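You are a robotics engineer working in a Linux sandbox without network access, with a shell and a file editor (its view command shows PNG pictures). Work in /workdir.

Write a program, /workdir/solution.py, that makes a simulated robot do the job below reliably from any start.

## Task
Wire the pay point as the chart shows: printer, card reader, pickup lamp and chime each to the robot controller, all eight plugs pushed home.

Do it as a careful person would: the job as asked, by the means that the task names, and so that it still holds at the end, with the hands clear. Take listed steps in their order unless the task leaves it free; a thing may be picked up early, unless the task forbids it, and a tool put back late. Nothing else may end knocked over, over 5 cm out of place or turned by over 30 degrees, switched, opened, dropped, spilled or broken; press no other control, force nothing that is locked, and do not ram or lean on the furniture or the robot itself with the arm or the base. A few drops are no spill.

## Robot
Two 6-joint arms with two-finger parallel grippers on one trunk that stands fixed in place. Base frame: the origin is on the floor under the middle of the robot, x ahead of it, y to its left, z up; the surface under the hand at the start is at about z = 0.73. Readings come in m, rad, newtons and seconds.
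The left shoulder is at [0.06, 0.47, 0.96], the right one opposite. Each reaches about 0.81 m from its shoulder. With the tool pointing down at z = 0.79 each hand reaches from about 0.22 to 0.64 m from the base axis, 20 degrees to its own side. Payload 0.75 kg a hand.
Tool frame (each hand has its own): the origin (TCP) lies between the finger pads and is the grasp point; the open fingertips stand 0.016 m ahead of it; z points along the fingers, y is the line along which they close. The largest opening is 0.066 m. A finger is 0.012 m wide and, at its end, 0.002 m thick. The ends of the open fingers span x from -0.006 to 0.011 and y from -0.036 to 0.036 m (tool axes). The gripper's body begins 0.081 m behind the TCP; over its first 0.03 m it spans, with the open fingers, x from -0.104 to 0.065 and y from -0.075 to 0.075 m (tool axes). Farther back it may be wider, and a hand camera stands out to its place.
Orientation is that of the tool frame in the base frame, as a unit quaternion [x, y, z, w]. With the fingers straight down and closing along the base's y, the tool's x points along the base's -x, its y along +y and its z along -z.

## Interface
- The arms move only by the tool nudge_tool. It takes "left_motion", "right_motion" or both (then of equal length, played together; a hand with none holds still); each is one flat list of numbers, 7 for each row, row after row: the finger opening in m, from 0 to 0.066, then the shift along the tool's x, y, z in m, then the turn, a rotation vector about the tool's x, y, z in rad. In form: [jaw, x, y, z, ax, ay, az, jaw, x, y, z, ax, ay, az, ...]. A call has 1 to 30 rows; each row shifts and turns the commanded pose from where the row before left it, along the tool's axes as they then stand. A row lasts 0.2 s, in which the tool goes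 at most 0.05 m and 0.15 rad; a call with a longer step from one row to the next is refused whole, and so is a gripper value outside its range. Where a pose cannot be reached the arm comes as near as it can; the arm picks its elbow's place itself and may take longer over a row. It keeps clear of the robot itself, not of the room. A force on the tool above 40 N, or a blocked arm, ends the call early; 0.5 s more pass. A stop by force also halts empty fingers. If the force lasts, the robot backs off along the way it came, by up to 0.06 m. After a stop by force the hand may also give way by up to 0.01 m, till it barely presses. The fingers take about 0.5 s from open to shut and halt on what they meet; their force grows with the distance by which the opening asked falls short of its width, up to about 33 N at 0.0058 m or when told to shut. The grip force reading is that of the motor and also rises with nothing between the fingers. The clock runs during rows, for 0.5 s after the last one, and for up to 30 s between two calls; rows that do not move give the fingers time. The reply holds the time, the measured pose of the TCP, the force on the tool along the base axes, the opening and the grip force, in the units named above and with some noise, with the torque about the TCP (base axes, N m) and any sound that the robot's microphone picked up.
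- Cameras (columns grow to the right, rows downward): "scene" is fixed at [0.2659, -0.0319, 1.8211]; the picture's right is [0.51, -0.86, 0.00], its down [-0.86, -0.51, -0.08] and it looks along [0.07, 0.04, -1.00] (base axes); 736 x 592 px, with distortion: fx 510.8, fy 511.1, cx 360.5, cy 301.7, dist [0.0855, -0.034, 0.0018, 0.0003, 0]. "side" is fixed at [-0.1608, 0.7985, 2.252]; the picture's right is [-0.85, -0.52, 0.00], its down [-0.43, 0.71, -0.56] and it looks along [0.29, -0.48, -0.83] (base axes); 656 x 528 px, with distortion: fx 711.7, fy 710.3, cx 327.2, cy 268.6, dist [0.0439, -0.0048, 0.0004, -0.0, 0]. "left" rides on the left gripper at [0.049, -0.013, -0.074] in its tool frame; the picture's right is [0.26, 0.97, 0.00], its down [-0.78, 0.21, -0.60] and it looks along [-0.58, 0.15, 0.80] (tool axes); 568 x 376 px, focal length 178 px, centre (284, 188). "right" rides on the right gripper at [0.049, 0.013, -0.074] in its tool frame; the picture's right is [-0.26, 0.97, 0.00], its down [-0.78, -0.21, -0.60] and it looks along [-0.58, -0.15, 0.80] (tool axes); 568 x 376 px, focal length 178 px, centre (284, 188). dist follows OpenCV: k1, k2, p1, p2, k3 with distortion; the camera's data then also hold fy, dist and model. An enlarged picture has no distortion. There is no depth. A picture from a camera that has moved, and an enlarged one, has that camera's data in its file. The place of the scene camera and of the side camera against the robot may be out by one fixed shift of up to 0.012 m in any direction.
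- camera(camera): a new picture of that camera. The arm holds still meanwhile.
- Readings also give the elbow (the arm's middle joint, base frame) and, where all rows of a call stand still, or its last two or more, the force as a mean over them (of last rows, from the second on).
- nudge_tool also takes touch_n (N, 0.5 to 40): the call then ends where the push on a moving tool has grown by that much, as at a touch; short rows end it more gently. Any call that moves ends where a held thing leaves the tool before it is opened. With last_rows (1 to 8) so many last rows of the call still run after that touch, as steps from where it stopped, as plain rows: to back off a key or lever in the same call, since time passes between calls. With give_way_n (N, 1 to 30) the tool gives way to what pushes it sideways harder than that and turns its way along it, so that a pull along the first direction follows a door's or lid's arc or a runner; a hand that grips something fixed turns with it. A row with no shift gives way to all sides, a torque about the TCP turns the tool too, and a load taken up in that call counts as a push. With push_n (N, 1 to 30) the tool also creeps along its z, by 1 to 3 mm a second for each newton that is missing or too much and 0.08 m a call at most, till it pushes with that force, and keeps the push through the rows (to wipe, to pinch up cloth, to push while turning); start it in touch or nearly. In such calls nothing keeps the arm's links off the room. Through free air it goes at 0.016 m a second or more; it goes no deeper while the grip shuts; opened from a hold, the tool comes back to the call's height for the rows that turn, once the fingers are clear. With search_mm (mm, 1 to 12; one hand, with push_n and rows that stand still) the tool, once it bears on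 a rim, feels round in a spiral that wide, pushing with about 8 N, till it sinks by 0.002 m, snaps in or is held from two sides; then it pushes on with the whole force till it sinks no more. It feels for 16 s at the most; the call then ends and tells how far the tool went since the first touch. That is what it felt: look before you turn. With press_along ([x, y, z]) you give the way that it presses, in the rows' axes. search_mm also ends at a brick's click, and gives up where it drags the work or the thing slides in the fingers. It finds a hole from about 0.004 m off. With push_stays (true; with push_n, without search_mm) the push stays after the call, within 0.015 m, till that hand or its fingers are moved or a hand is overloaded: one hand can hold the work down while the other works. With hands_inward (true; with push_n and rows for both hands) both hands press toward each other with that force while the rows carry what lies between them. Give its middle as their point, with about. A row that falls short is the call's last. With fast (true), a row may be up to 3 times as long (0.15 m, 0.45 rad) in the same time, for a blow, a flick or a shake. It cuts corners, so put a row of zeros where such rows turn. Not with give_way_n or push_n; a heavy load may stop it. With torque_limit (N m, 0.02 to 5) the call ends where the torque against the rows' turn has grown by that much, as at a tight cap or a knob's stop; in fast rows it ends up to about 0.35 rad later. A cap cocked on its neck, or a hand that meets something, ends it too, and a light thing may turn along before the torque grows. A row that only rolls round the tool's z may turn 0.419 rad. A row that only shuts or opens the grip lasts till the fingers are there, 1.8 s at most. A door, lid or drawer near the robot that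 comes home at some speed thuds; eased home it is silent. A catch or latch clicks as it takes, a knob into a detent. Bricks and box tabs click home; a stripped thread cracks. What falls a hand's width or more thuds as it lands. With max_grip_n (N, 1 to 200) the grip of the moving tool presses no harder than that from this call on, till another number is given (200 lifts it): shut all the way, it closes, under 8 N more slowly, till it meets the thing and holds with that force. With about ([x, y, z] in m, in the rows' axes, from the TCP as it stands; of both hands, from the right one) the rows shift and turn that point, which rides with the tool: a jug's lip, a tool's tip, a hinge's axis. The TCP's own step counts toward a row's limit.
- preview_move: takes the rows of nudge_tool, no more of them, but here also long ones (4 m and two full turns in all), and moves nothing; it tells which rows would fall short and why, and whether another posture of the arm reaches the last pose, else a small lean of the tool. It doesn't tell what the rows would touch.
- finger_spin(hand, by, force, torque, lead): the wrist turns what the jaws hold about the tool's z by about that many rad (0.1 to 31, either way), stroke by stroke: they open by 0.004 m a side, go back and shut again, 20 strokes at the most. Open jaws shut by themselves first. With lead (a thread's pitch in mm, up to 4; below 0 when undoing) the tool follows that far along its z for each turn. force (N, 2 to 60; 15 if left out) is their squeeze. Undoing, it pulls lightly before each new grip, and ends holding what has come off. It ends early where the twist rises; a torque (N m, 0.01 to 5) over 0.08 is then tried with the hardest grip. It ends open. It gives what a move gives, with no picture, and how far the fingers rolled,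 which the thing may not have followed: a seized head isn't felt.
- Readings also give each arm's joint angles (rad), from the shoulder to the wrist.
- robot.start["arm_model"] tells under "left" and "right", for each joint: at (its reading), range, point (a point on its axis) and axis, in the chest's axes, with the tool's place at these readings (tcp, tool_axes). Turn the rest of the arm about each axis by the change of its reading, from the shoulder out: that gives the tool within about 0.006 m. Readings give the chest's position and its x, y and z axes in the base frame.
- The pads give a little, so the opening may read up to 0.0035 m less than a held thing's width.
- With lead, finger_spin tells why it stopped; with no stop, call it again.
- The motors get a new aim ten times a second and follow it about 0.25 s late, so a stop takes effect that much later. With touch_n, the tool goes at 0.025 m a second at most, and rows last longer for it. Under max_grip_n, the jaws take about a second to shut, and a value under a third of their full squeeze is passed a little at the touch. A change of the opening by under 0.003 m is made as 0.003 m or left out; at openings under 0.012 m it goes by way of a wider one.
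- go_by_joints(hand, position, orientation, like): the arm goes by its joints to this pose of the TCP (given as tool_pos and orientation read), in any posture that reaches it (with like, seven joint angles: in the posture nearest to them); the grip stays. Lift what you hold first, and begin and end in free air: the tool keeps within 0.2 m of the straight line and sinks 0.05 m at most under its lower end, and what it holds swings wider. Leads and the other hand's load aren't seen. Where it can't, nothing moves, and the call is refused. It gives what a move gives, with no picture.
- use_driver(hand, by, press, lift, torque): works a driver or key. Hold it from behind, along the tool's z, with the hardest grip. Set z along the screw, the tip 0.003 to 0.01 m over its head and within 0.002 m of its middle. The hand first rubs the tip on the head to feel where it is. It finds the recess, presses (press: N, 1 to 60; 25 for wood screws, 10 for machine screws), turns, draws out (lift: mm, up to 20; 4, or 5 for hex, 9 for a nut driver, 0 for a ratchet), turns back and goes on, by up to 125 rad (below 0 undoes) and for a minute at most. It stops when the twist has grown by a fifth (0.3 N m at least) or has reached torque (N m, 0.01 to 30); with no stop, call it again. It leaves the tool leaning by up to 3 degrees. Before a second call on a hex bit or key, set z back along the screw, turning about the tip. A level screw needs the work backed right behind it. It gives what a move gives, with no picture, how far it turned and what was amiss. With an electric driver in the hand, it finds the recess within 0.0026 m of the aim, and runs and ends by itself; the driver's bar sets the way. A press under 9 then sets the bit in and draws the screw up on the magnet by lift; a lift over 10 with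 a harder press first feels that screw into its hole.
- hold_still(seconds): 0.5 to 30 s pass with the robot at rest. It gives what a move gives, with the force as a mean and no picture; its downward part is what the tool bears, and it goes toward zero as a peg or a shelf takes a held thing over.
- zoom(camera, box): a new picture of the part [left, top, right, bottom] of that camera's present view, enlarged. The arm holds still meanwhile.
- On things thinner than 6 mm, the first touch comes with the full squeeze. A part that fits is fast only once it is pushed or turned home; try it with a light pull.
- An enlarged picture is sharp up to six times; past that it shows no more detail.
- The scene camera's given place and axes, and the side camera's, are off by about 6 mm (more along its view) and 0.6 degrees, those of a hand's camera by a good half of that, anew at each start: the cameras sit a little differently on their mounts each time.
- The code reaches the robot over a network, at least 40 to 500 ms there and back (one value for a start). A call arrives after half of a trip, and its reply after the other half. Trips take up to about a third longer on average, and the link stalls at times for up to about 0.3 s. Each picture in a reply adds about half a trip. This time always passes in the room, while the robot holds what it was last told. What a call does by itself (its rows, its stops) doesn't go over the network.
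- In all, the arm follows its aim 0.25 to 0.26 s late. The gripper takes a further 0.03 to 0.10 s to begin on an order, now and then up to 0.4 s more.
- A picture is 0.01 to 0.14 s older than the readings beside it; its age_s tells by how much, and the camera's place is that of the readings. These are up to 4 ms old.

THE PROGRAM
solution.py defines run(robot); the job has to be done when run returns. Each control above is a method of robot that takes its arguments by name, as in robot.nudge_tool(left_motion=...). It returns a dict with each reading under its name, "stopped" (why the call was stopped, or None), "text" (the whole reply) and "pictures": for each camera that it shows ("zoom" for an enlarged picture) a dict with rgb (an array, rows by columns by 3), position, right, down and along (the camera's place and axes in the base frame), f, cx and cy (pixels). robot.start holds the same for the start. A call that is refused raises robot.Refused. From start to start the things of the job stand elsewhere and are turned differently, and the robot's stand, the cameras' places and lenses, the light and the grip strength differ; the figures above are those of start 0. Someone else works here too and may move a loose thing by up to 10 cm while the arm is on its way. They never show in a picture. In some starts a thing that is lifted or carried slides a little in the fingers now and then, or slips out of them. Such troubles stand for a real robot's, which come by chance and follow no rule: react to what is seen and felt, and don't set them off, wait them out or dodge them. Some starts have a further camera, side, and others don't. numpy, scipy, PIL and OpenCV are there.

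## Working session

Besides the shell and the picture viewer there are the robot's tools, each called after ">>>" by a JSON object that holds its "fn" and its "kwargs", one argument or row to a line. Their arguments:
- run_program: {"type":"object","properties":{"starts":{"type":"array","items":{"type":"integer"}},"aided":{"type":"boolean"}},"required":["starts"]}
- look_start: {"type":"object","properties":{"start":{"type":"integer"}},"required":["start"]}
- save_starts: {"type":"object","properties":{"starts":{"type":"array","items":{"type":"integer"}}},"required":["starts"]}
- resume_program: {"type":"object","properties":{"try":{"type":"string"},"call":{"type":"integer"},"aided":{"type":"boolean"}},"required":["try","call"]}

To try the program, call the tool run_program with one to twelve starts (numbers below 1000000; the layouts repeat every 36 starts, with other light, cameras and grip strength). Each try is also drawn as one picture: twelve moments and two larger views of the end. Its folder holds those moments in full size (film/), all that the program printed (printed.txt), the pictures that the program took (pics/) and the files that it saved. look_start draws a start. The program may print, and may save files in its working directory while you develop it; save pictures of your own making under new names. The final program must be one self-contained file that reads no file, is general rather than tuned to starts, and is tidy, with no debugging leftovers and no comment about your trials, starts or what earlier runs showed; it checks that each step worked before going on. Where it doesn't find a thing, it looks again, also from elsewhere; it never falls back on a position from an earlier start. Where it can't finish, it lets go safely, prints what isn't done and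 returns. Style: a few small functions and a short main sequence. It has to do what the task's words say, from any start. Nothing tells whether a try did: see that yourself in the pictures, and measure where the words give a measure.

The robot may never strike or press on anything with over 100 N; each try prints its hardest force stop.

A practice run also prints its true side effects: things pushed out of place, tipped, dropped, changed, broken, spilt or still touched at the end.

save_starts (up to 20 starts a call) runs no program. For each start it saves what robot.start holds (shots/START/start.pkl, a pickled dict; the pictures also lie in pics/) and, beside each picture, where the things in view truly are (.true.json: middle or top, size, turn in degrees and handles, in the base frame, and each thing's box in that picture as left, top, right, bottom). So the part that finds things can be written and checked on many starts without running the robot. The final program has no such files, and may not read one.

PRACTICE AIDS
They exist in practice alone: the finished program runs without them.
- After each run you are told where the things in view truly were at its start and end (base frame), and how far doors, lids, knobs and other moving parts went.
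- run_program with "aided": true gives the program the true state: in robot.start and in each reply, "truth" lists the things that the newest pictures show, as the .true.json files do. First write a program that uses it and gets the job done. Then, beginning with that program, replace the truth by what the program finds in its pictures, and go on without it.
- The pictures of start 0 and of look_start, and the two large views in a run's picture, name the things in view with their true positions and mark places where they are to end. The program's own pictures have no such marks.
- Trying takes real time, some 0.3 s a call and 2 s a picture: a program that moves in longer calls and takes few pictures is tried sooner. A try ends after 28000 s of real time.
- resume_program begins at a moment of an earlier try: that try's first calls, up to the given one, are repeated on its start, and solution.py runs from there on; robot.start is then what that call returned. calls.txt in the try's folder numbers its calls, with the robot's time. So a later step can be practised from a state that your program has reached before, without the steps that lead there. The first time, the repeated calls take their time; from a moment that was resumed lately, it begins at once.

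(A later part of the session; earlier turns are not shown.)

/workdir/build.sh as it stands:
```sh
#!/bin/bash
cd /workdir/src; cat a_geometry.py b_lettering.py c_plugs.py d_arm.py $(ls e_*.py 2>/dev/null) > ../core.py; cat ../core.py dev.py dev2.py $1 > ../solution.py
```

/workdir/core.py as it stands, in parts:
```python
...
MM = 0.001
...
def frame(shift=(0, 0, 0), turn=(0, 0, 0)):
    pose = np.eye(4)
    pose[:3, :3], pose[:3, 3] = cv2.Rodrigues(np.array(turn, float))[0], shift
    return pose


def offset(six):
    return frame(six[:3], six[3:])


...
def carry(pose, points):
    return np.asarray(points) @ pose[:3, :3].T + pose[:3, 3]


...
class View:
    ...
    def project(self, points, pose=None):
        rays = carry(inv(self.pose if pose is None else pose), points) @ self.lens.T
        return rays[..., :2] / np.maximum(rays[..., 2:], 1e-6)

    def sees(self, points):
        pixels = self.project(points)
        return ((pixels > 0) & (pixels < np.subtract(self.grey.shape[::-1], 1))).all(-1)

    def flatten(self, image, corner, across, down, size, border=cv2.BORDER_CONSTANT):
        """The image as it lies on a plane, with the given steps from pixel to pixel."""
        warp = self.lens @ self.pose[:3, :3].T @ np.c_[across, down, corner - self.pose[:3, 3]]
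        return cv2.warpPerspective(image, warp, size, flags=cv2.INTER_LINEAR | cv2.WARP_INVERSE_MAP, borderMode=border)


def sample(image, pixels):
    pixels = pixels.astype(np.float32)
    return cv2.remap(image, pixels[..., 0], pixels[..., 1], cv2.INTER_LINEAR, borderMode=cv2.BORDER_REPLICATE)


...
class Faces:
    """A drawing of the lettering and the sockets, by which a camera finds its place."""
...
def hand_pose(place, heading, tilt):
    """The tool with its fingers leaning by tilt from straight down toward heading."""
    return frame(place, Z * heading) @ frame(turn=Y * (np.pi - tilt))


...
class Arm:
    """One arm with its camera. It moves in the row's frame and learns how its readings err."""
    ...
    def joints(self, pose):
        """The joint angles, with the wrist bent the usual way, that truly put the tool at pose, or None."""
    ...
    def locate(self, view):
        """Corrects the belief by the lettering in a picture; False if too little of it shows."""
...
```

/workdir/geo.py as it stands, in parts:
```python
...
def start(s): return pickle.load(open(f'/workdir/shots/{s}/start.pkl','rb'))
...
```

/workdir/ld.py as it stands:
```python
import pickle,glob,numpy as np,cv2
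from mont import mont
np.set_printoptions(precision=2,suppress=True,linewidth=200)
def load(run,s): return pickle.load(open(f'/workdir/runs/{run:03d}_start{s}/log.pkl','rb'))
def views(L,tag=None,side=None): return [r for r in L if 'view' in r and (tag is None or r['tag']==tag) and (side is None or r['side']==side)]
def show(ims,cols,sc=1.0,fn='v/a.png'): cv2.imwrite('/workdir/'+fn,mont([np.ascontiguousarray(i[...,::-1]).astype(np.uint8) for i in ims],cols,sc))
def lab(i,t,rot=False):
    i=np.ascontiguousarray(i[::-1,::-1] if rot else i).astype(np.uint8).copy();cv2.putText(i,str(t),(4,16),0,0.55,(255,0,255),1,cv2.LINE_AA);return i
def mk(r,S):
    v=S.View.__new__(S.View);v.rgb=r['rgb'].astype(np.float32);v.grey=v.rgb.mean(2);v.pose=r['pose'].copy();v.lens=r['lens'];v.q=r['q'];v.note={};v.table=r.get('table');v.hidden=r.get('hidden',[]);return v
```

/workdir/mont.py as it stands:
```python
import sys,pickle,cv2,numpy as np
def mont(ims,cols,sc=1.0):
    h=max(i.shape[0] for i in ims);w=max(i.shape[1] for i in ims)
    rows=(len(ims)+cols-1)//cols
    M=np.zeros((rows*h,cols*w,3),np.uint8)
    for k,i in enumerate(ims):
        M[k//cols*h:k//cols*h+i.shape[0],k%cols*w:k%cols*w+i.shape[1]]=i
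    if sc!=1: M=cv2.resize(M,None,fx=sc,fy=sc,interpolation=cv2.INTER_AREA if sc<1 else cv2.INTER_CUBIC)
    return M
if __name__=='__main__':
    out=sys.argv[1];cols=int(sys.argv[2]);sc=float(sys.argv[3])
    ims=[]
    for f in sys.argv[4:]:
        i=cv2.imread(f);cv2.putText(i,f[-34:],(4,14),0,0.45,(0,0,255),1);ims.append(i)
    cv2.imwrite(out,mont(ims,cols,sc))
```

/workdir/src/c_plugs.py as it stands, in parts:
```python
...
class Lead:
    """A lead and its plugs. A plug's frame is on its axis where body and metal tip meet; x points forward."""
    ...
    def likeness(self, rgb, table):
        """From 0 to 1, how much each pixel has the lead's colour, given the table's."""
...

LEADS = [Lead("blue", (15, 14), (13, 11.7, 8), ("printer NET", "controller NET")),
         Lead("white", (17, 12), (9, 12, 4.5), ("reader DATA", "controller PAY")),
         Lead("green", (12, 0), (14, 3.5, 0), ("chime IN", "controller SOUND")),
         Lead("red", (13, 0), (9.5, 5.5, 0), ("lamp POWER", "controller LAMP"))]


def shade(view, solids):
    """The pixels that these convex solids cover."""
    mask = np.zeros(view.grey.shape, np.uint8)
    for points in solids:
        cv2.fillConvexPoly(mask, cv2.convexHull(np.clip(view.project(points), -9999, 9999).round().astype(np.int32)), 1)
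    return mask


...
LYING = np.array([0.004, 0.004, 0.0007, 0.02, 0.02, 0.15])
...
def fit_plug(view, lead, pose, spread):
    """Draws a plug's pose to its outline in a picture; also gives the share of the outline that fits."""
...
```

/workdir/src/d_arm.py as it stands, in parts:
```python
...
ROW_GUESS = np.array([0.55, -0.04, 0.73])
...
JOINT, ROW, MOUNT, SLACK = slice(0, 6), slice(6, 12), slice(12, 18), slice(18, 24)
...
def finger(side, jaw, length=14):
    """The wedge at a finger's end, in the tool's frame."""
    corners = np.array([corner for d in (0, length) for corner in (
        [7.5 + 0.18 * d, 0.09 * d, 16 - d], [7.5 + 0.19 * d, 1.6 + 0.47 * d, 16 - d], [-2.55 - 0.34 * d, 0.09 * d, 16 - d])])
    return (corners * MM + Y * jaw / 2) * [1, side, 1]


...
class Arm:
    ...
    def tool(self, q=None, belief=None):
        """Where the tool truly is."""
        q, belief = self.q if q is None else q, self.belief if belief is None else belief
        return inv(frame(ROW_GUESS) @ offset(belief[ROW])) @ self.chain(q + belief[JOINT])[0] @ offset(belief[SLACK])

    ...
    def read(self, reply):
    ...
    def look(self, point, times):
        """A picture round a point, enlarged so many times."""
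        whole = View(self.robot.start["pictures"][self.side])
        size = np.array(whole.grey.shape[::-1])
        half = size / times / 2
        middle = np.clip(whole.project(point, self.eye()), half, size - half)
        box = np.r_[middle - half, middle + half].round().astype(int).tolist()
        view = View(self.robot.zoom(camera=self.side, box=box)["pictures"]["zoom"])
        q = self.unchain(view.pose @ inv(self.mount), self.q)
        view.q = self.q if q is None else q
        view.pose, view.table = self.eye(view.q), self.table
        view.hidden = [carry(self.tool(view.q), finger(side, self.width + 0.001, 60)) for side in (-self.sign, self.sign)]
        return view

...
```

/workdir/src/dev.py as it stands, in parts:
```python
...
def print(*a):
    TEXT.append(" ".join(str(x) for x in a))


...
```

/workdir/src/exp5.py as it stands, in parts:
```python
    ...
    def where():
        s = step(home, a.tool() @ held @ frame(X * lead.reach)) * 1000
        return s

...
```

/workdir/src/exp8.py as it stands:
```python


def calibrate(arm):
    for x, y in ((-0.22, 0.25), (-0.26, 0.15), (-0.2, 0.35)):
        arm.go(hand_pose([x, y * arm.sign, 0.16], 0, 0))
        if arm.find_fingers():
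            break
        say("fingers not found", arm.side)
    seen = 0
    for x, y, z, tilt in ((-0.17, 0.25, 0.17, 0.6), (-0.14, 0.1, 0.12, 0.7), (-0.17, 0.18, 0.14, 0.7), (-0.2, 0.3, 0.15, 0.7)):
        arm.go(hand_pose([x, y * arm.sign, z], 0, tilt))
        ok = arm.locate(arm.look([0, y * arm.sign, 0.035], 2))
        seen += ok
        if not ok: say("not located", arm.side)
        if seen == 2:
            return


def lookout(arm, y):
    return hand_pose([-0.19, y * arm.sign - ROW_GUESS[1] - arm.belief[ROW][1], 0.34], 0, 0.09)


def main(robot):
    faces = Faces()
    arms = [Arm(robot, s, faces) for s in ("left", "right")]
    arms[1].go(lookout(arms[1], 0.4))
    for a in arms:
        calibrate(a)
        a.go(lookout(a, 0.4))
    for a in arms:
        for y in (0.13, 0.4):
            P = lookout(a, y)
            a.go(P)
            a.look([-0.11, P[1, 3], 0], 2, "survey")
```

>>> {"fn": "run_program", "kwargs": {
  "starts": [3,7,16,20,21,22,27,32],
  "aided": true
}}

```text
start 3: the program ran to its end; ended at 80 s after 30 calls; force stops 0; side effects: none; picture: runs/012_start3/film.png
truly, at the start (base frame, m): blue lead middle [0.364, 0.023, 0.733]; blue plug middle [0.49, -0.037, 0.737], turned -80.0 degrees; blue plug middle [0.461, 0.124, 0.737], turned -80.0 degrees; white lead middle [0.311, 0.278, 0.733]; white plug middle [0.433, 0.213, 0.736], turned -82.0 degrees; white plug middle [0.409, 0.376, 0.736], turned -82.0 degrees; red lead middle [0.48, -0.356, 0.733]; red plug middle [0.607, -0.299, 0.736], turned -99.0 degrees; red plug middle [0.572, -0.459, 0.736], turned -103.0 degrees; green lead middle [0.319, -0.182, 0.733]; green plug middle [0.434, -0.101, 0.736], turned -90.0 degrees; green plug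 middle [0.433, -0.265, 0.736], turned -90.0 degrees
truly, at the end (base frame, m): blue lead middle [0.364, 0.023, 0.733]; blue plug middle [0.49, -0.037, 0.737], turned -80.0 degrees; blue plug middle [0.461, 0.124, 0.737], turned -80.0 degrees; white lead middle [0.311, 0.278, 0.733]; white plug middle [0.433, 0.213, 0.736], turned -82.0 degrees; white plug middle [0.409, 0.376, 0.736], turned -82.0 degrees; red lead middle [0.48, -0.356, 0.733]; red plug middle [0.607, -0.299, 0.736], turned -99.0 degrees; red plug middle [0.572, -0.459, 0.736], turned -103.0 degrees; green lead middle [0.319, -0.182, 0.733]; green plug middle [0.434, -0.101, 0.736], turned -90.0 degrees; green plug middle [0.433, -0.265, 0.736], turned -90.0 degrees

start 7: the program ran to its end; ended at 75 s after 29 calls; force stops 0; side effects: none; picture: runs/012_start7/film.png
truly, at the start (base frame, m): blue lead middle [0.372, -0.017, 0.733]; blue plug middle [0.486, -0.098, 0.737], turned -90.0 degrees; blue plug middle [0.486, 0.066, 0.737], turned -87.0 degrees; white lead middle [0.279, 0.321, 0.733]; white plug middle [0.324, 0.19, 0.736], turned -125.0 degrees; white plug middle [0.417, 0.324, 0.736], turned -125.0 degrees; red lead middle [0.434, -0.403, 0.733]; red plug middle [0.509, -0.287, 0.736], turned -69.0 degrees; red plug middle [0.568, -0.44, 0.736], turned -69.0 degrees; green lead middle [0.354, -0.07, 0.733]; green plug middle [0.459, 0.015, 0.736], turned -87.0 degrees; green plug middle [0.478, -0.147, 0.736], turned -89.0 degrees
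truly, at the end (base frame, m): blue lead middle [0.372, -0.017, 0.733]; blue plug middle [0.486, -0.098, 0.737], turned -90.0 degrees; blue plug middle [0.486, 0.066, 0.737], turned -87.0 degrees; white lead middle [0.279, 0.321, 0.733]; white plug middle [0.324, 0.19, 0.736], turned -125.0 degrees; white plug middle [0.417, 0.324, 0.736], turned -125.0 degrees; red lead middle [0.434, -0.403, 0.733]; red plug middle [0.509, -0.287, 0.736], turned -69.0 degrees; red plug middle [0.568, -0.44, 0.736], turned -69.0 degrees; green lead middle [0.354, -0.07, 0.733]; green plug middle [0.459, 0.015, 0.736], turned -87.0 degrees; green plug middle [0.478, -0.147, 0.736], turned -89.0 degrees

start 16: the program ran to its end; ended at 72 s after 27 calls; force stops 0; side effects: none; picture: runs/012_start16/film.png
truly, at the start (base frame, m): blue lead middle [0.318, 0.027, 0.733]; blue plug middle [0.452, -0.015, 0.737], turned -72.0 degrees; blue plug middle [0.4, 0.141, 0.737], turned -72.0 degrees; white lead middle [0.397, 0.227, 0.733]; white plug middle [0.54, 0.198, 0.736], turned -61.0 degrees; white plug middle [0.461, 0.342, 0.736], turned -61.0 degrees; red lead middle [0.425, -0.188, 0.734]; red plug middle [0.565, -0.18, 0.736], turned -124.0 degrees; red plug middle [0.461, -0.332, 0.736], turned -133.0 degrees; green lead middle [0.379, -0.192, 0.733]; green plug middle [0.48, -0.095, 0.736], turned -82.0 degrees; green plug middle [0.503, -0.258, 0.736], turned -82.0 degrees
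truly, at the end (base frame, m): blue lead middle [0.318, 0.027, 0.733]; blue plug middle [0.452, -0.015, 0.737], turned -72.0 degrees; blue plug middle [0.4, 0.141, 0.737], turned -72.0 degrees; white lead middle [0.397, 0.227, 0.733]; white plug middle [0.54, 0.198, 0.736], turned -61.0 degrees; white plug middle [0.461, 0.342, 0.736], turned -61.0 degrees; red lead middle [0.425, -0.188, 0.734]; red plug middle [0.565, -0.18, 0.736], turned -124.0 degrees; red plug middle [0.461, -0.332, 0.736], turned -133.0 degrees; green lead middle [0.379, -0.192, 0.733]; green plug middle [0.48, -0.095, 0.736], turned -82.0 degrees; green plug middle [0.503, -0.258, 0.736], turned -82.0 degrees

start 20: the program ran to its end; ended at 75 s after 29 calls; force stops 0; side effects: none; picture: runs/012_start20/film.png
truly, at the start (base frame, m): blue lead middle [0.356, 0.068, 0.733]; blue plug middle [0.462, -0.023, 0.737], turned -95.0 degrees; blue plug middle [0.476, 0.14, 0.737], turned -95.0 degrees; white lead middle [0.309, 0.257, 0.733]; white plug middle [0.438, 0.206, 0.736], turned -75.0 degrees; white plug middle [0.396, 0.364, 0.736], turned -75.0 degrees; red lead middle [0.294, -0.307, 0.733]; red plug middle [0.401, -0.219, 0.736], turned -87.0 degrees; red plug middle [0.41, -0.383, 0.736], turned -87.0 degrees; green lead middle [0.34, -0.045, 0.734]; green plug middle [0.465, 0.019, 0.736], turned -99.0 degrees; green plug middle [0.44, -0.143, 0.736], turned -99.0 degrees
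truly, at the end (base frame, m): blue lead middle [0.356, 0.068, 0.733]; blue plug middle [0.462, -0.023, 0.737], turned -95.0 degrees; blue plug middle [0.476, 0.14, 0.737], turned -95.0 degrees; white lead middle [0.309, 0.257, 0.733]; white plug middle [0.438, 0.206, 0.736], turned -75.0 degrees; white plug middle [0.396, 0.364, 0.736], turned -75.0 degrees; red lead middle [0.294, -0.307, 0.733]; red plug middle [0.401, -0.219, 0.736], turned -87.0 degrees; red plug middle [0.41, -0.383, 0.736], turned -87.0 degrees; green lead middle [0.34, -0.045, 0.734]; green plug middle [0.465, 0.019, 0.736], turned -99.0 degrees; green plug middle [0.44, -0.143, 0.736], turned -99.0 degrees

start 21: the program ran to its end; ended at 73 s after 29 calls; force stops 0; side effects: none; picture: runs/012_start21/film.png
truly, at the start (base frame, m): blue lead middle [0.301, -0.016, 0.733]; blue plug middle [0.4, -0.121, 0.737], turned -99.0 degrees; blue plug middle [0.424, 0.048, 0.737], turned -99.0 degrees; white lead middle [0.41, 0.318, 0.733]; white plug middle [0.482, 0.2, 0.736], turned -112.0 degrees; white plug middle [0.544, 0.351, 0.736], turned -112.0 degrees; red lead middle [0.425, -0.208, 0.733]; red plug middle [0.562, -0.181, 0.736], turned -115.0 degrees; red plug middle [0.491, -0.329, 0.736], turned -116.0 degrees; green lead middle [0.334, -0.194, 0.734]; green plug middle [0.41, -0.071, 0.736], turned -64.0 degrees; green plug middle [0.467, -0.224, 0.736], turned -68.0 degrees
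truly, at the end (base frame, m): blue lead middle [0.301, -0.016, 0.733]; blue plug middle [0.4, -0.121, 0.737], turned -99.0 degrees; blue plug middle [0.424, 0.048, 0.737], turned -99.0 degrees; white lead middle [0.41, 0.318, 0.733]; white plug middle [0.482, 0.2, 0.736], turned -112.0 degrees; white plug middle [0.544, 0.351, 0.736], turned -112.0 degrees; red lead middle [0.425, -0.208, 0.733]; red plug middle [0.562, -0.181, 0.736], turned -115.0 degrees; red plug middle [0.491, -0.329, 0.736], turned -116.0 degrees; green lead middle [0.334, -0.194, 0.734]; green plug middle [0.41, -0.071, 0.736], turned -64.0 degrees; green plug middle [0.467, -0.224, 0.736], turned -68.0 degrees

start 22: the program ran to its end; ended at 87 s after 30 calls; force stops 0; side effects: none; picture: runs/012_start22/film.png
truly, at the start (base frame, m): blue lead middle [0.386, 0.195, 0.733]; blue plug middle [0.51, 0.13, 0.737], turned -82.0 degrees; blue plug middle [0.488, 0.292, 0.737], turned -82.0 degrees; white lead middle [0.374, 0.286, 0.734]; white plug middle [0.483, 0.2, 0.736], turned -94.0 degrees; white plug middle [0.49, 0.356, 0.736], turned -94.0 degrees; red lead middle [0.324, -0.146, 0.733]; red plug middle [0.449, -0.085, 0.736], turned -100.0 degrees; red plug middle [0.419, -0.247, 0.736], turned -100.0 degrees; green lead middle [0.274, 0.04, 0.733]; green plug middle [0.362, 0.152, 0.736], turned -73.0 degrees; green plug middle [0.405, -0.012, 0.736], turned -76.0 degrees
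truly, at the end (base frame, m): blue lead middle [0.386, 0.195, 0.733]; blue plug middle [0.51, 0.13, 0.737], turned -82.0 degrees; blue plug middle [0.488, 0.292, 0.737], turned -82.0 degrees; white lead middle [0.374, 0.286, 0.734]; white plug middle [0.483, 0.2, 0.736], turned -94.0 degrees; white plug middle [0.49, 0.356, 0.736], turned -94.0 degrees; red lead middle [0.324, -0.146, 0.733]; red plug middle [0.449, -0.085, 0.736], turned -100.0 degrees; red plug middle [0.419, -0.247, 0.736], turned -100.0 degrees; green lead middle [0.274, 0.04, 0.733]; green plug middle [0.362, 0.152, 0.736], turned -73.0 degrees; green plug middle [0.405, -0.012, 0.736], turned -76.0 degrees

start 27: the program ran to its end; ended at 81 s after 31 calls; force stops 0; side effects: none; picture: runs/012_start27/film.png
truly, at the start (base frame, m): blue lead middle [0.383, -0.031, 0.733]; blue plug middle [0.507, -0.095, 0.737], turned -82.0 degrees; blue plug middle [0.483, 0.067, 0.737], turned -82.0 degrees; white lead middle [0.341, 0.155, 0.733]; white plug middle [0.479, 0.143, 0.736], turned -59.0 degrees; white plug middle [0.394, 0.283, 0.736], turned -59.0 degrees; red lead middle [0.252, -0.152, 0.734]; red plug middle [0.39, -0.137, 0.736], turned -120.0 degrees; red plug middle [0.307, -0.278, 0.736], turned -120.0 degrees; green lead middle [0.347, -0.125, 0.733]; green plug middle [0.457, -0.038, 0.736], turned -87.0 degrees; green plug middle [0.465, -0.201, 0.736], turned -87.0 degrees
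truly, at the end (base frame, m): blue lead middle [0.383, -0.031, 0.733]; blue plug middle [0.507, -0.095, 0.737], turned -82.0 degrees; blue plug middle [0.483, 0.067, 0.737], turned -82.0 degrees; white lead middle [0.341, 0.155, 0.733]; white plug middle [0.479, 0.143, 0.736], turned -59.0 degrees; white plug middle [0.394, 0.283, 0.736], turned -59.0 degrees; red lead middle [0.252, -0.152, 0.734]; red plug middle [0.39, -0.137, 0.736], turned -120.0 degrees; red plug middle [0.307, -0.278, 0.736], turned -120.0 degrees; green lead middle [0.347, -0.125, 0.733]; green plug middle [0.457, -0.038, 0.736], turned -87.0 degrees; green plug middle [0.465, -0.201, 0.736], turned -87.0 degrees

start 32: the program ran to its end; ended at 75 s after 29 calls; force stops 0; side effects: none; picture: runs/012_start32/film.png
truly, at the start (base frame, m): blue lead middle [0.353, -0.026, 0.733]; blue plug middle [0.436, -0.14, 0.737], turned -108.0 degrees; blue plug middle [0.486, 0.017, 0.737], turned -108.0 degrees; white lead middle [0.323, 0.311, 0.733]; white plug middle [0.393, 0.191, 0.736], turned -114.0 degrees; white plug middle [0.458, 0.341, 0.736], turned -114.0 degrees; red lead middle [0.426, -0.393, 0.733]; red plug middle [0.529, -0.3, 0.736], turned -85.0 degrees; red plug middle [0.545, -0.463, 0.736], turned -85.0 degrees; green lead middle [0.33, -0.145, 0.734]; green plug middle [0.455, -0.081, 0.736], turned -99.0 degrees; green plug middle [0.43, -0.243, 0.736], turned -99.0 degrees
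truly, at the end (base frame, m): blue lead middle [0.353, -0.026, 0.733]; blue plug middle [0.436, -0.14, 0.737], turned -108.0 degrees; blue plug middle [0.486, 0.017, 0.737], turned -108.0 degrees; white lead middle [0.323, 0.311, 0.733]; white plug middle [0.393, 0.191, 0.736], turned -114.0 degrees; white plug middle [0.458, 0.341, 0.736], turned -114.0 degrees; red lead middle [0.426, -0.393, 0.733]; red plug middle [0.529, -0.3, 0.736], turned -85.0 degrees; red plug middle [0.545, -0.463, 0.736], turned -85.0 degrees; green lead middle [0.33, -0.145, 0.734]; green plug middle [0.455, -0.081, 0.736], turned -99.0 degrees; green plug middle [0.43, -0.243, 0.736], turned -99.0 degrees
```

```bash
cd /workdir && python - <<'EOF'
from ld import *
ims=[]
for s in (3,20,22):
    for r in views(load(12,s),'survey'): ims.append(lab(r['rgb'],(s,r['view'],r['side']),1))
show(ims,4,0.68)
EOF
```

```text
(no output)
```

View /workdir/v/a.png

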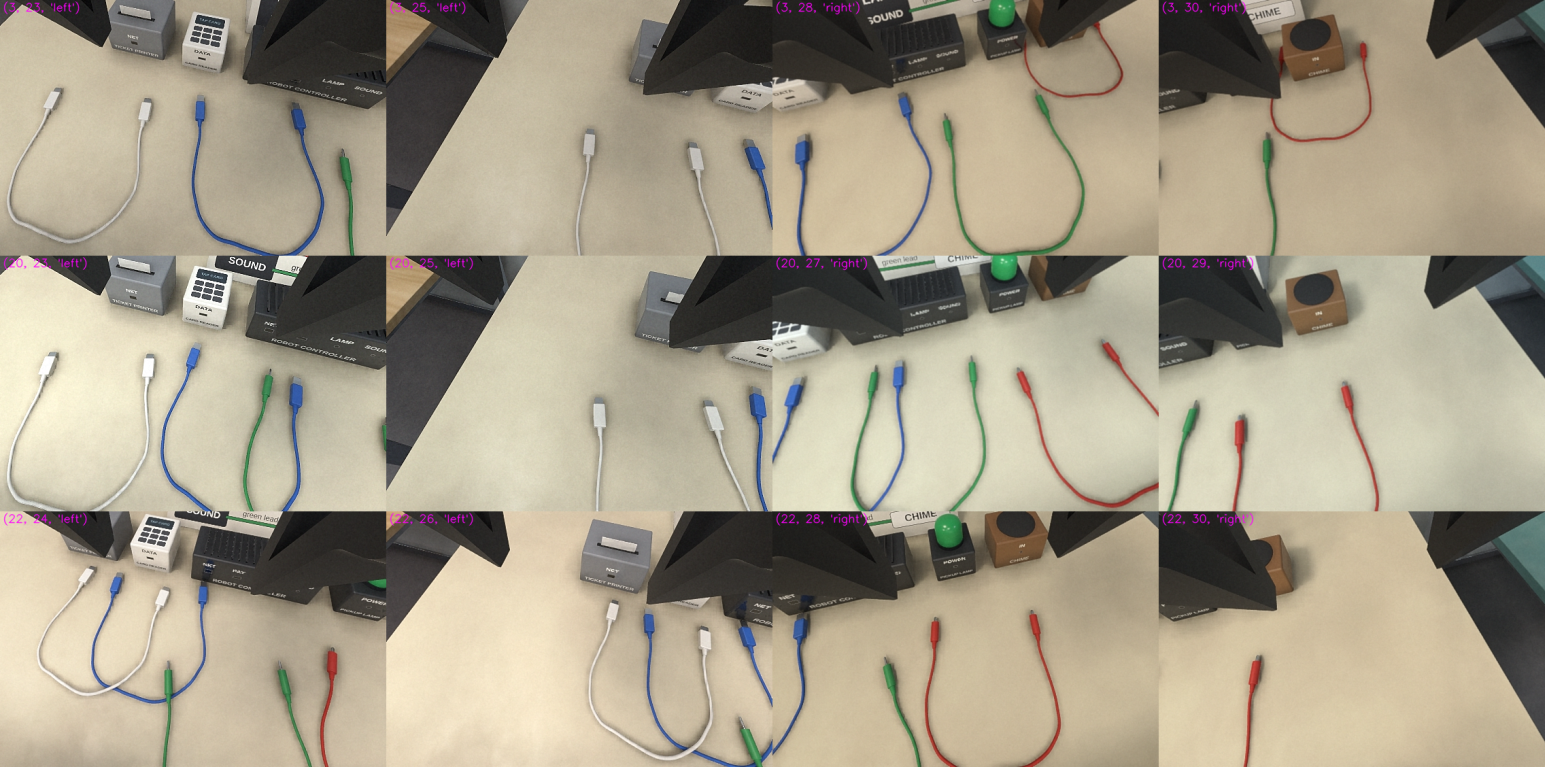

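```bash
cd /workdir && cat > src/e_scene.py <<'EOF'


# ---------------------------------------------------------------- the table

# Left and right side, depth and height of the devices (mm).
DEVICES = [(382, 266, 90, 92), (230, 152, 76, 72), (110, -110, 72, 80), (-154, -228, 72, 129), (-269, -365, 72, 78)]
BOXES = [np.array([[0, right, 0], [depth, left, height]]) * MM for left, right, depth, height in DEVICES]


def grid(*axes):
    return np.stack(np.meshgrid(*axes, indexing="ij"), -1).reshape(-1, len(axes))


def tints(view):
    """For each lead, how much each pixel has its colour; not a number where the table is hidden."""
    smooth = cv2.GaussianBlur(view.rgb, (0, 0), 0.7)
    hidden = shade(view, view.hidden + [grid(*box.T) for box in BOXES])
    maps = {lead: lead.likeness(smooth, view.table) for lead in LEADS}
    maps[WHITE] *= 1 - cv2.dilate(maps[BLUE], np.ones((7, 7)))
    return {lead: np.where(hidden, np.float32("nan"), image) for lead, image in maps.items()}


def find_plugs(view, lead, tint):
    """What looks like this lead's plugs, lying on the table in a picture, each with a score."""
    corner = np.array([0.12, 0.75, lead.height / 2])
    plan = view.flatten(np.nan_to_num(tint), corner, -Y * MM, -X * MM, (1500, 480))
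    blobs = cv2.morphologyEx(np.uint8(plan > 0.5), cv2.MORPH_OPEN, cv2.getStructuringElement(cv2.MORPH_ELLIPSE, (9, 9)))
    _, _, stats, middles = cv2.connectedComponentsWithStats(cv2.dilate(blobs, np.ones((7, 7))))
    half, side = lead.length / 2, lead.width / 2 + 0.008
    probes = np.array([(x, y, 1) for x in np.linspace(-half, half, 5) * 0.9 for y in (-0.003, 0.003)]
                      + [(-half - x, 0, 1.5) for x in (0.006, 0.01, 0.014, 0.018)]
                      + [(half + x, 0, -1) for x in (0.016, 0.02, 0.024)]
                      + [(x, y, -0.7) for x in (-half, 0, half) for y in (-side, side)])
    for area, (column, row) in zip(stats[1:, cv2.CC_STAT_AREA], middles[1:]):
        if 0.9 < area * MM * MM / (lead.length * lead.width) < 5:
            poses = [frame(corner - [row * MM, column * MM, 0], Z * a) for a in np.radians(np.arange(0, 360, 4))]
            points = np.array([carry(pose, probes * [1, 1, 0]) for pose in poses])
            scores = sample(plan, (corner - points)[..., 1::-1] / MM) @ probes[:, 2] / 16
            best = np.convolve(np.tile(scores, 3), np.ones(5), "same")[90:180].argmax()
            if scores[best] > 0.45:
                pose, quality = fit_plug(view, lead, poses[best] @ frame(X * half), LYING)
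                yield scores[best] + quality, pose


class Scene:
    """The table as the hand cameras see it from above."""

    def __init__(self, views):
        self.views = [(view, tints(view)) for view in views]
        self.plugs = {lead: self.lying(lead) for lead in LEADS}

    def shows(self, lead, points):
        """From 0 to 1, how much all the pictures that see a point have the lead's colour there."""
        values = []
        for view, maps in self.views:
            pixels = view.project(points).clip(0, np.subtract(view.grey.shape[::-1], 1)).round().astype(int)
            image = cv2.dilate(np.nan_to_num(maps[lead]), np.ones((4, 4))) + 0 * maps[lead]
            values.append(np.where(view.sees(points), image[pixels[..., 1], pixels[..., 0]], np.nan))
        return np.nan_to_num(np.fmin.reduce(values))

    def lying(self, lead):
        """The lead's plugs that lie on the table, the clearest first."""
        found, plugs = [plug for view, maps in self.views for plug in find_plugs(view, lead, maps[lead])], []
        for score, pose in sorted(found, key=lambda plug: -plug[0]):
            body = carry(pose, grid(np.arange(-27, 0, 3), [0], [0]) * MM)
            apart = all(norm(body[4] - carry(other, X * -0.015)) > 0.012 for other in plugs)
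            if score > 1.15 and apart and self.shows(lead, body).mean() > 0.5:
                plugs.append(pose)
        return plugs[:2]

    def covered(self, lead, pose, back=-26, front=-4):
        """Whether another lead lies or hangs where the fingers come down beside a plug's pose."""
        side = lead.width / MM / 2 + 12
        points = carry(pose, grid(np.arange(back, front, 3), np.arange(-side, side, 3), np.arange(2, 46, 3) - lead.height / MM / 2) * MM)
        return any((self.shows(other, points) > 0.6).sum() > 5 for other in LEADS if other is not lead)

    def cable(self, lead):
        """Poses, like those of a plug, by which the fingers would grip a bare stretch of the lead's cable."""
        points = grid(np.arange(-280, -20, 3), np.arange(-700, 700, 3), [2.5]) * MM
        points = points[self.shows(lead, points) > 0.7]
        turns = [frame(turn=Z * a) for a in np.radians(np.arange(-90, 90, 10))]
        probes = np.r_[grid(np.arange(-16, 17, 4), [0], [0]), grid([-8, 0, 8], [-12, -9, 9, 12], [0])] * MM
        values = self.shows(lead, points[:, None, None] + np.array([carry(turn, probes) for turn in turns]))
        scores = values[..., :9].mean(-1) - values[..., 9:].max(-1)
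        return [frame([x, y, lead.height / 2]) @ turns[np.convolve(np.tile(row, 3), np.ones(3), "same")[18:36].argmax()]
                @ frame(X * 0.014) for (x, y, _), row in zip(points, scores) if row.max() > 0.8]
EOF
python - <<'EOF'
p='/workdir/src/c_plugs.py';s=open(p).read()
s=s.replace('''LEADS = [Lead("blue", (15, 14), (13, 11.7, 8), ("printer NET", "controller NET")),
         Lead("white", (17, 12), (9, 12, 4.5), ("reader DATA", "controller PAY")),
         Lead("green", (12, 0), (14, 3.5, 0), ("chime IN", "controller SOUND")),
         Lead("red", (13, 0), (9.5, 5.5, 0), ("lamp POWER", "controller LAMP"))]
''','''BLUE = Lead("blue", (15, 14), (13, 11.7, 8), ("printer NET", "controller NET"))
WHITE = Lead("white", (17, 12), (9, 12, 4.5), ("reader DATA", "controller PAY"))
GREEN = Lead("green", (12, 0), (14, 3.5, 0), ("controller SOUND", "chime IN"))
RED = Lead("red", (13, 0), (9.5, 5.5, 0), ("controller LAMP", "lamp POWER"))
LEADS = [BLUE, GREEN, WHITE, RED]
''')
open(p,'w').write(s)
p='/workdir/src/d_arm.py';s=open(p).read()
s=s.replace('finger(side, self.width + 0.001, 60)','finger(side, self.width + 0.001, 75)')
open(p,'w').write(s)
EOF
./build.sh exp8.py; cat > t10.py <<'EOF'
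# t10.py run starts [survey index] : scene model against the truth
from ld import *
import core as S,sys,time
from core import *
run=int(sys.argv[1]);ims=[]
COL=dict(blue=(0,0,255),green=(0,160,0),white=(200,0,200),red=(255,0,0))
for item in sys.argv[2].split(','):
    s,k=(list(map(int,item.split(':')))+[0])[:2]
    L=load(run,s);R=views(L,'survey')[4*k:4*k+4];V=[mk(r,S) for r in R]
    for v,r in zip(V,R): v.hidden=[carry(r['tool'],finger(sd,r['width']+0.001,75)) for sd in (-1,1)]
    t=time.time();sc=Scene(V);t1=time.time()-t
    res=0.0015;corner=np.array([0.1,0.66,0.003]);size=(880,280)
    im=np.zeros((size[1],size[0],3),np.float32);w=np.zeros(im.shape[:2],np.float32)+1e-6
    for v,m in sc.views:
        ok=v.flatten((1-shade(v,v.hidden)).astype(np.float32),corner,-Y*res,-X*res,size)
        d=np.exp(-((corner[1]-np.arange(size[0])*res-v.pose[1,3])/0.08)**2)+1e-20
        ok=ok*d*1e20**0;ok=np.where(ok>0,ok+1e-5,0);im+=v.flatten(v.rgb,corner,-Y*res,-X*res,size)*ok[...,None];w+=ok
    im=(im/w[...,None]).clip(0,255).astype(np.uint8);px=lambda p:tuple(((corner-p)[1::-1]/res*16).round().astype(int).tolist())
    truth={(t['name'],*t['centre']):t for r in R for t in (r['truth'] or []) if 'plug' in t['name']}
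    B=inv(frame(ROW_GUESS)@offset(R[-1]['belief'][ROW]));out=[]
    for lead in LEADS:
        t=time.time();C=sc.cable(lead);t2=time.time()-t
        for c in C: cv2.circle(im,px(carry(c,-X*.014)),10,(255,255,0),-1,cv2.LINE_AA,4)
        T=[t for t in truth.values() if t['name'].startswith(lead.colour) and t['centre'][2]<0.755];e=[]
        for P in sc.plugs[lead]:
            cov=sc.covered(lead,P)
            cv2.arrowedLine(im,px(carry(P,-X*.03)),px(carry(P,X*.02)),(0,0,0) if not cov else (255,0,255),1+cov,cv2.LINE_AA,4,0.3)
            c=carry(P,X*(lead.reach-0.04)/2)
            if T:
                t=min(T,key=lambda t:norm(carry(B,t['centre'])-c));d=(c-carry(B,t['centre']))[:2]*1000
                e.append('%d,%d,%d%s'%(*d,(np.degrees(np.arctan2(P[1,0],P[0,0]))-t['yaw']-90+180)%360-180,'C'*cov))
        out.append('%s %d/%d %s'%(lead.colour[0],len(sc.plugs[lead]),len(T),' '.join(e)))
    print(item,*out,'%.1fs %.1fs'%(t1,t2),sep=' | ')
    ims.append(lab(im,item))
show(ims[:8],2,0.88)
EOF
python t10.py 12 3,7,16,20,21,22,27,32
```

```text
3 | b 2/2 5,0,0 7,-1,0 | g 2/2 4,0,0 5,-1,-1 | w 2/2 4,0,0 4,1,0 | r 1/2 4,-2,0 | 3.4s 0.0s
7 | b 2/2 4,-2,0 4,-3,0 | g 2/2 -5,0,0 4,-3,0 | w 2/2 -4,1,0 -3,1,0 | r 2/2 1,-6,0C 4,-4,0 | 3.8s 0.1s
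16 | b 2/2 10,2,0 10,2,0C | g 2/2 10,2,0C 10,6,0 | w 2/2 11,1,-1 10,2,-1 | r 2/2 12,5,0 11,6,0 | 3.8s 0.0s
20 | b 2/2 -8,-4,0 -6,-9,0 | g 2/2 6,-5,0 3,-7,0 | w 2/2 -5,-8,0 -4,-5,-1 | r 2/2 3,-5,0 2,-5,-1 | 4.2s 0.1s
21 | b 2/2 4,-1,0C 6,-1,-1 | g 2/2 5,-1,0 8,-3,0 | w 2/2 7,-1,0 6,-4,-2 | r 2/2 9,-3,0 10,-3,1 | 3.9s 0.1s
22 | b 2/2 7,0,0 3,5,0 | g 2/2 2,5,0 2,6,0C | w 2/2 3,5,0 3,6,1 | r 2/2 4,-1,-1 2,5,0 | 3.9s 0.1s
27 | b 2/2 7,-3,0 6,-4,0 | g 2/2 5,-1,0 3,-4,0 | w 2/2 8,-4,0 5,0,2 | r 2/2 4,-3,0 5,-3,0C | 4.1s 0.1s
32 | b 2/2 6,-3,0 8,-5,-1 | g 2/2 0,0,0 5,-3,0 | w 2/2 1,0,0 0,2,0 | r 2/2 5,-5,0 3,-8,0 | 3.8s 0.1s
```

View /workdir/v/a.png

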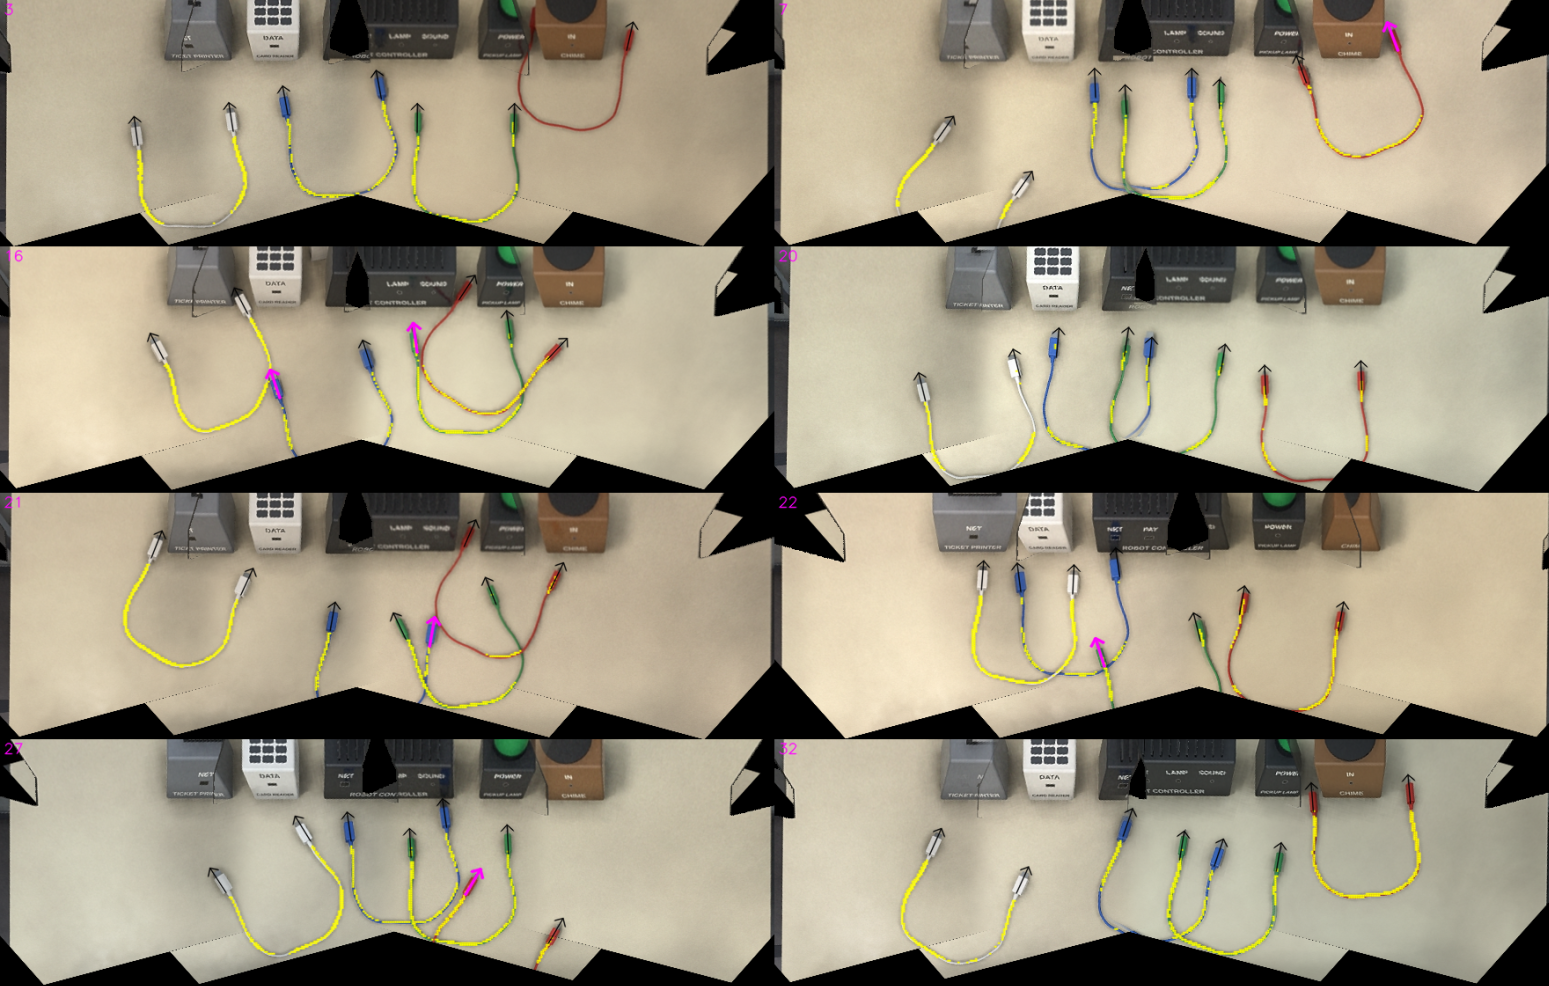

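```bash
cd /workdir && cat > t11.py <<'EOF'
from ld import *
import core as S,sys,time,geo
from core import *
faces=Faces()
class R_: pass
for s in (3,7,20,21,22):
    L=load(12,s);R=views(L,'survey');V=[mk(r,S) for r in R]
    rb=R_();rb.start=geo.start(s);out=[]
    for v,r in zip(V,R):
        a=Arm(rb,r['side'],faces);a.belief,a.cov,a.mount=r['belief'].copy(),r['cov'].copy(),r['mount'];a.located_at=r['q']+1
        p0=v.pose.copy();t=time.time();ok=a.locate(v)
        g=np.array([-0.1,p0[1,3],0]);d=carry(v.pose@inv(p0),g)-g
        out.append('%s %s %.1f'%(ok,(d*1000).round(1),time.time()-t))
    print(s,*out,sep=' | ')
    out=[]
    for v in V:
        m=tints(v)
        for lead in LEADS:
            x=np.nan_to_num(m[lead]);thin=(cv2.morphologyEx(x,cv2.MORPH_OPEN,np.ones((7,7)))<0.1)&(x>=cv2.dilate(x,np.ones((1,7))))&(x>0.15)
            out.append('%s%.2f(%d)'%(lead.colour[0],np.median(x[thin]),thin.sum()) if thin.sum()>40 else '-')
        out.append('|')
    print('   ',*out)
a=Arm(rb,'left',faces)
for y in (0.13,0.4):
  for z in (0.34,0.4): print(y,z,a.joints(hand_pose([-0.2,y+0.04,z],-0.25,0)))
EOF
python t11.py
```

```text
3 | True [1.5 0.3 1.7] 0.2 | True [1.6 0.5 0.9] 0.2 | True [-0.6  0.6  2.3] 0.3 | True [ 0.7 -1.6  1.5] 0.2
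    b1.00(668) - w0.27(1537) - | b0.20(144) - w0.26(1400) - | b0.87(337) g0.86(335) w0.18(2007) r0.56(211) | - g0.92(79) w0.18(3179) r0.67(225) |
7 | True [3.4 1.3 2. ] 0.2 | False [ 0.  0. -0.] 0.0 | True [-4.5  2.4  0.4] 0.2 | True [-1.6  3.1  1.1] 0.2
    b0.92(401) g0.96(103) w0.99(1142) - | b0.17(52) - w0.25(1335) - | b0.94(387) g0.97(346) w0.17(322) r0.86(272) | b0.17(48) g1.00(79) w0.18(1368) r0.94(296) |
20 | True [7.2 6.8 2. ] 0.3 | False [-0.  0. -0.] 0.1 | True [-4.7  5.3  1.5] 0.4 | True [-1.7  5.1  2.6] 0.2
    b1.00(555) g1.00(199) w0.96(1591) - | b1.00(239) - w0.32(1363) - | b0.86(240) g0.84(285) w0.17(1006) r1.00(576) | - - w0.17(2531) r0.89(238) |
21 | True [2.  3.6 1.6] 0.2 | True [1.3 5.3 0.6] 0.2 | True [-1.6  3.3  2. ] 0.2 | True [1.  2.  1.7] 0.2
    b1.00(164) g1.00(107) w0.20(3414) r1.00(279) | b0.16(48) - w1.00(1514) - | b0.85(232) g0.85(306) w0.18(939) r0.60(262) | b0.16(43) g0.84(150) w0.18(2353) r0.87(436) |
22 | True [ 0.1 -0.3  1.8] 0.3 | True [-0.8  1.1  1.6] 0.2 | True [-3.2  3.5  0.8] 0.2 | True [-1.   4.4  0.7] 0.1
    b0.85(305) g0.96(153) w1.00(1971) r1.00(333) | b0.92(347) - w1.00(1473) - | b0.97(170) g1.00(128) w0.30(380) r1.00(628) | - - w0.20(949) r1.00(162) |
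0.13 0.34 [0.86 0.32 1.11 0.   1.72 0.61]
0.13 0.4 [0.86 0.39 0.78 0.   1.97 0.61]
0.4 0.34 [ 0.24 -0.2   1.76  0.    1.59 -0.01]
0.4 0.4 [ 0.24 -0.18  1.53  0.    1.79 -0.01]
```

```bash
cd /workdir && python - <<'EOF'
p='t10.py';s=open(p).read()
s=s.replace("    t=time.time();sc=Scene(V)","""    if run==12:
        import geo
        class R_: start=geo.start(s)
        F=globals().setdefault('F',Faces())
        for v,r in zip(V,R):
            a=Arm(R_,r['side'],F);a.belief,a.cov,a.mount=r['belief'].copy(),r['cov'].copy(),r['mount'];a.located_at=r['q']+1;a.locate(v)
            v.hidden=[carry(a.tool(v.q),finger(sd,r['width']+0.001,75)) for sd in (-1,1)]
    t=time.time();sc=Scene(V)""")
s=s.replace("'C'*cov))","'C'*cov+''.join(o.colour[0] for o in LEADS if cov and o is not lead and (sc.shows(o,carry(P,grid(np.arange(-26,-4,3),np.arange(-19,19,3),np.arange(-4,40,3))*MM))>0.5).sum()>5)))")
open(p,'w').write(s)
p='src/e_scene.py';s=open(p).read()
s=s.replace("> 0.6).sum() > 5","> 0.5).sum() > 5").replace("self.shows(lead, points) > 0.7]","self.shows(lead, points) > 0.5]").replace("row.max() > 0.8]","row.max() > 0.55]")
open(p,'w').write(s)
EOF
./build.sh exp8.py; python t10.py 12 3,7,16,20,21,22,27,32 | sed -E 's/-?[0-9]+,-?[0-9]+,//g'
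```

```text
3 | b 2/2 0 0 | g 2/2 0 0 | w 2/2 0 0 | r 1/2 0Cw | 3.4s 0.0s
7 | b 2/2 0 0 | g 2/2 0 0 | w 2/2 0 0 | r 2/2 0Cw 0 | 3.4s 0.1s
16 | b 2/2 0 1Cw | g 2/2 0Cr 0 | w 2/2 -1 -1 | r 2/2 0 0 | 3.8s 0.1s
20 | b 1/2 0 | g 2/2 0 0 | w 1/2 0 | r 2/2 0 0 | 3.9s 0.1s
21 | b 2/2 0Cwr 0 | g 2/2 0 0 | w 2/2 0 -2 | r 2/2 0 2 | 3.8s 0.1s
22 | b 2/2 0 0 | g 2/2 0 0Cb | w 2/2 0 0 | r 2/2 0 0 | 3.4s 0.1s
27 | b 2/2 0 0 | g 2/2 0 0 | w 2/2 0 1 | r 2/2 0 0Cb | 3.5s 0.1s
32 | b 2/2 0 0 | g 2/2 0 0 | w 2/2 0 0 | r 2/2 0 0 | 3.5s 0.1s
```

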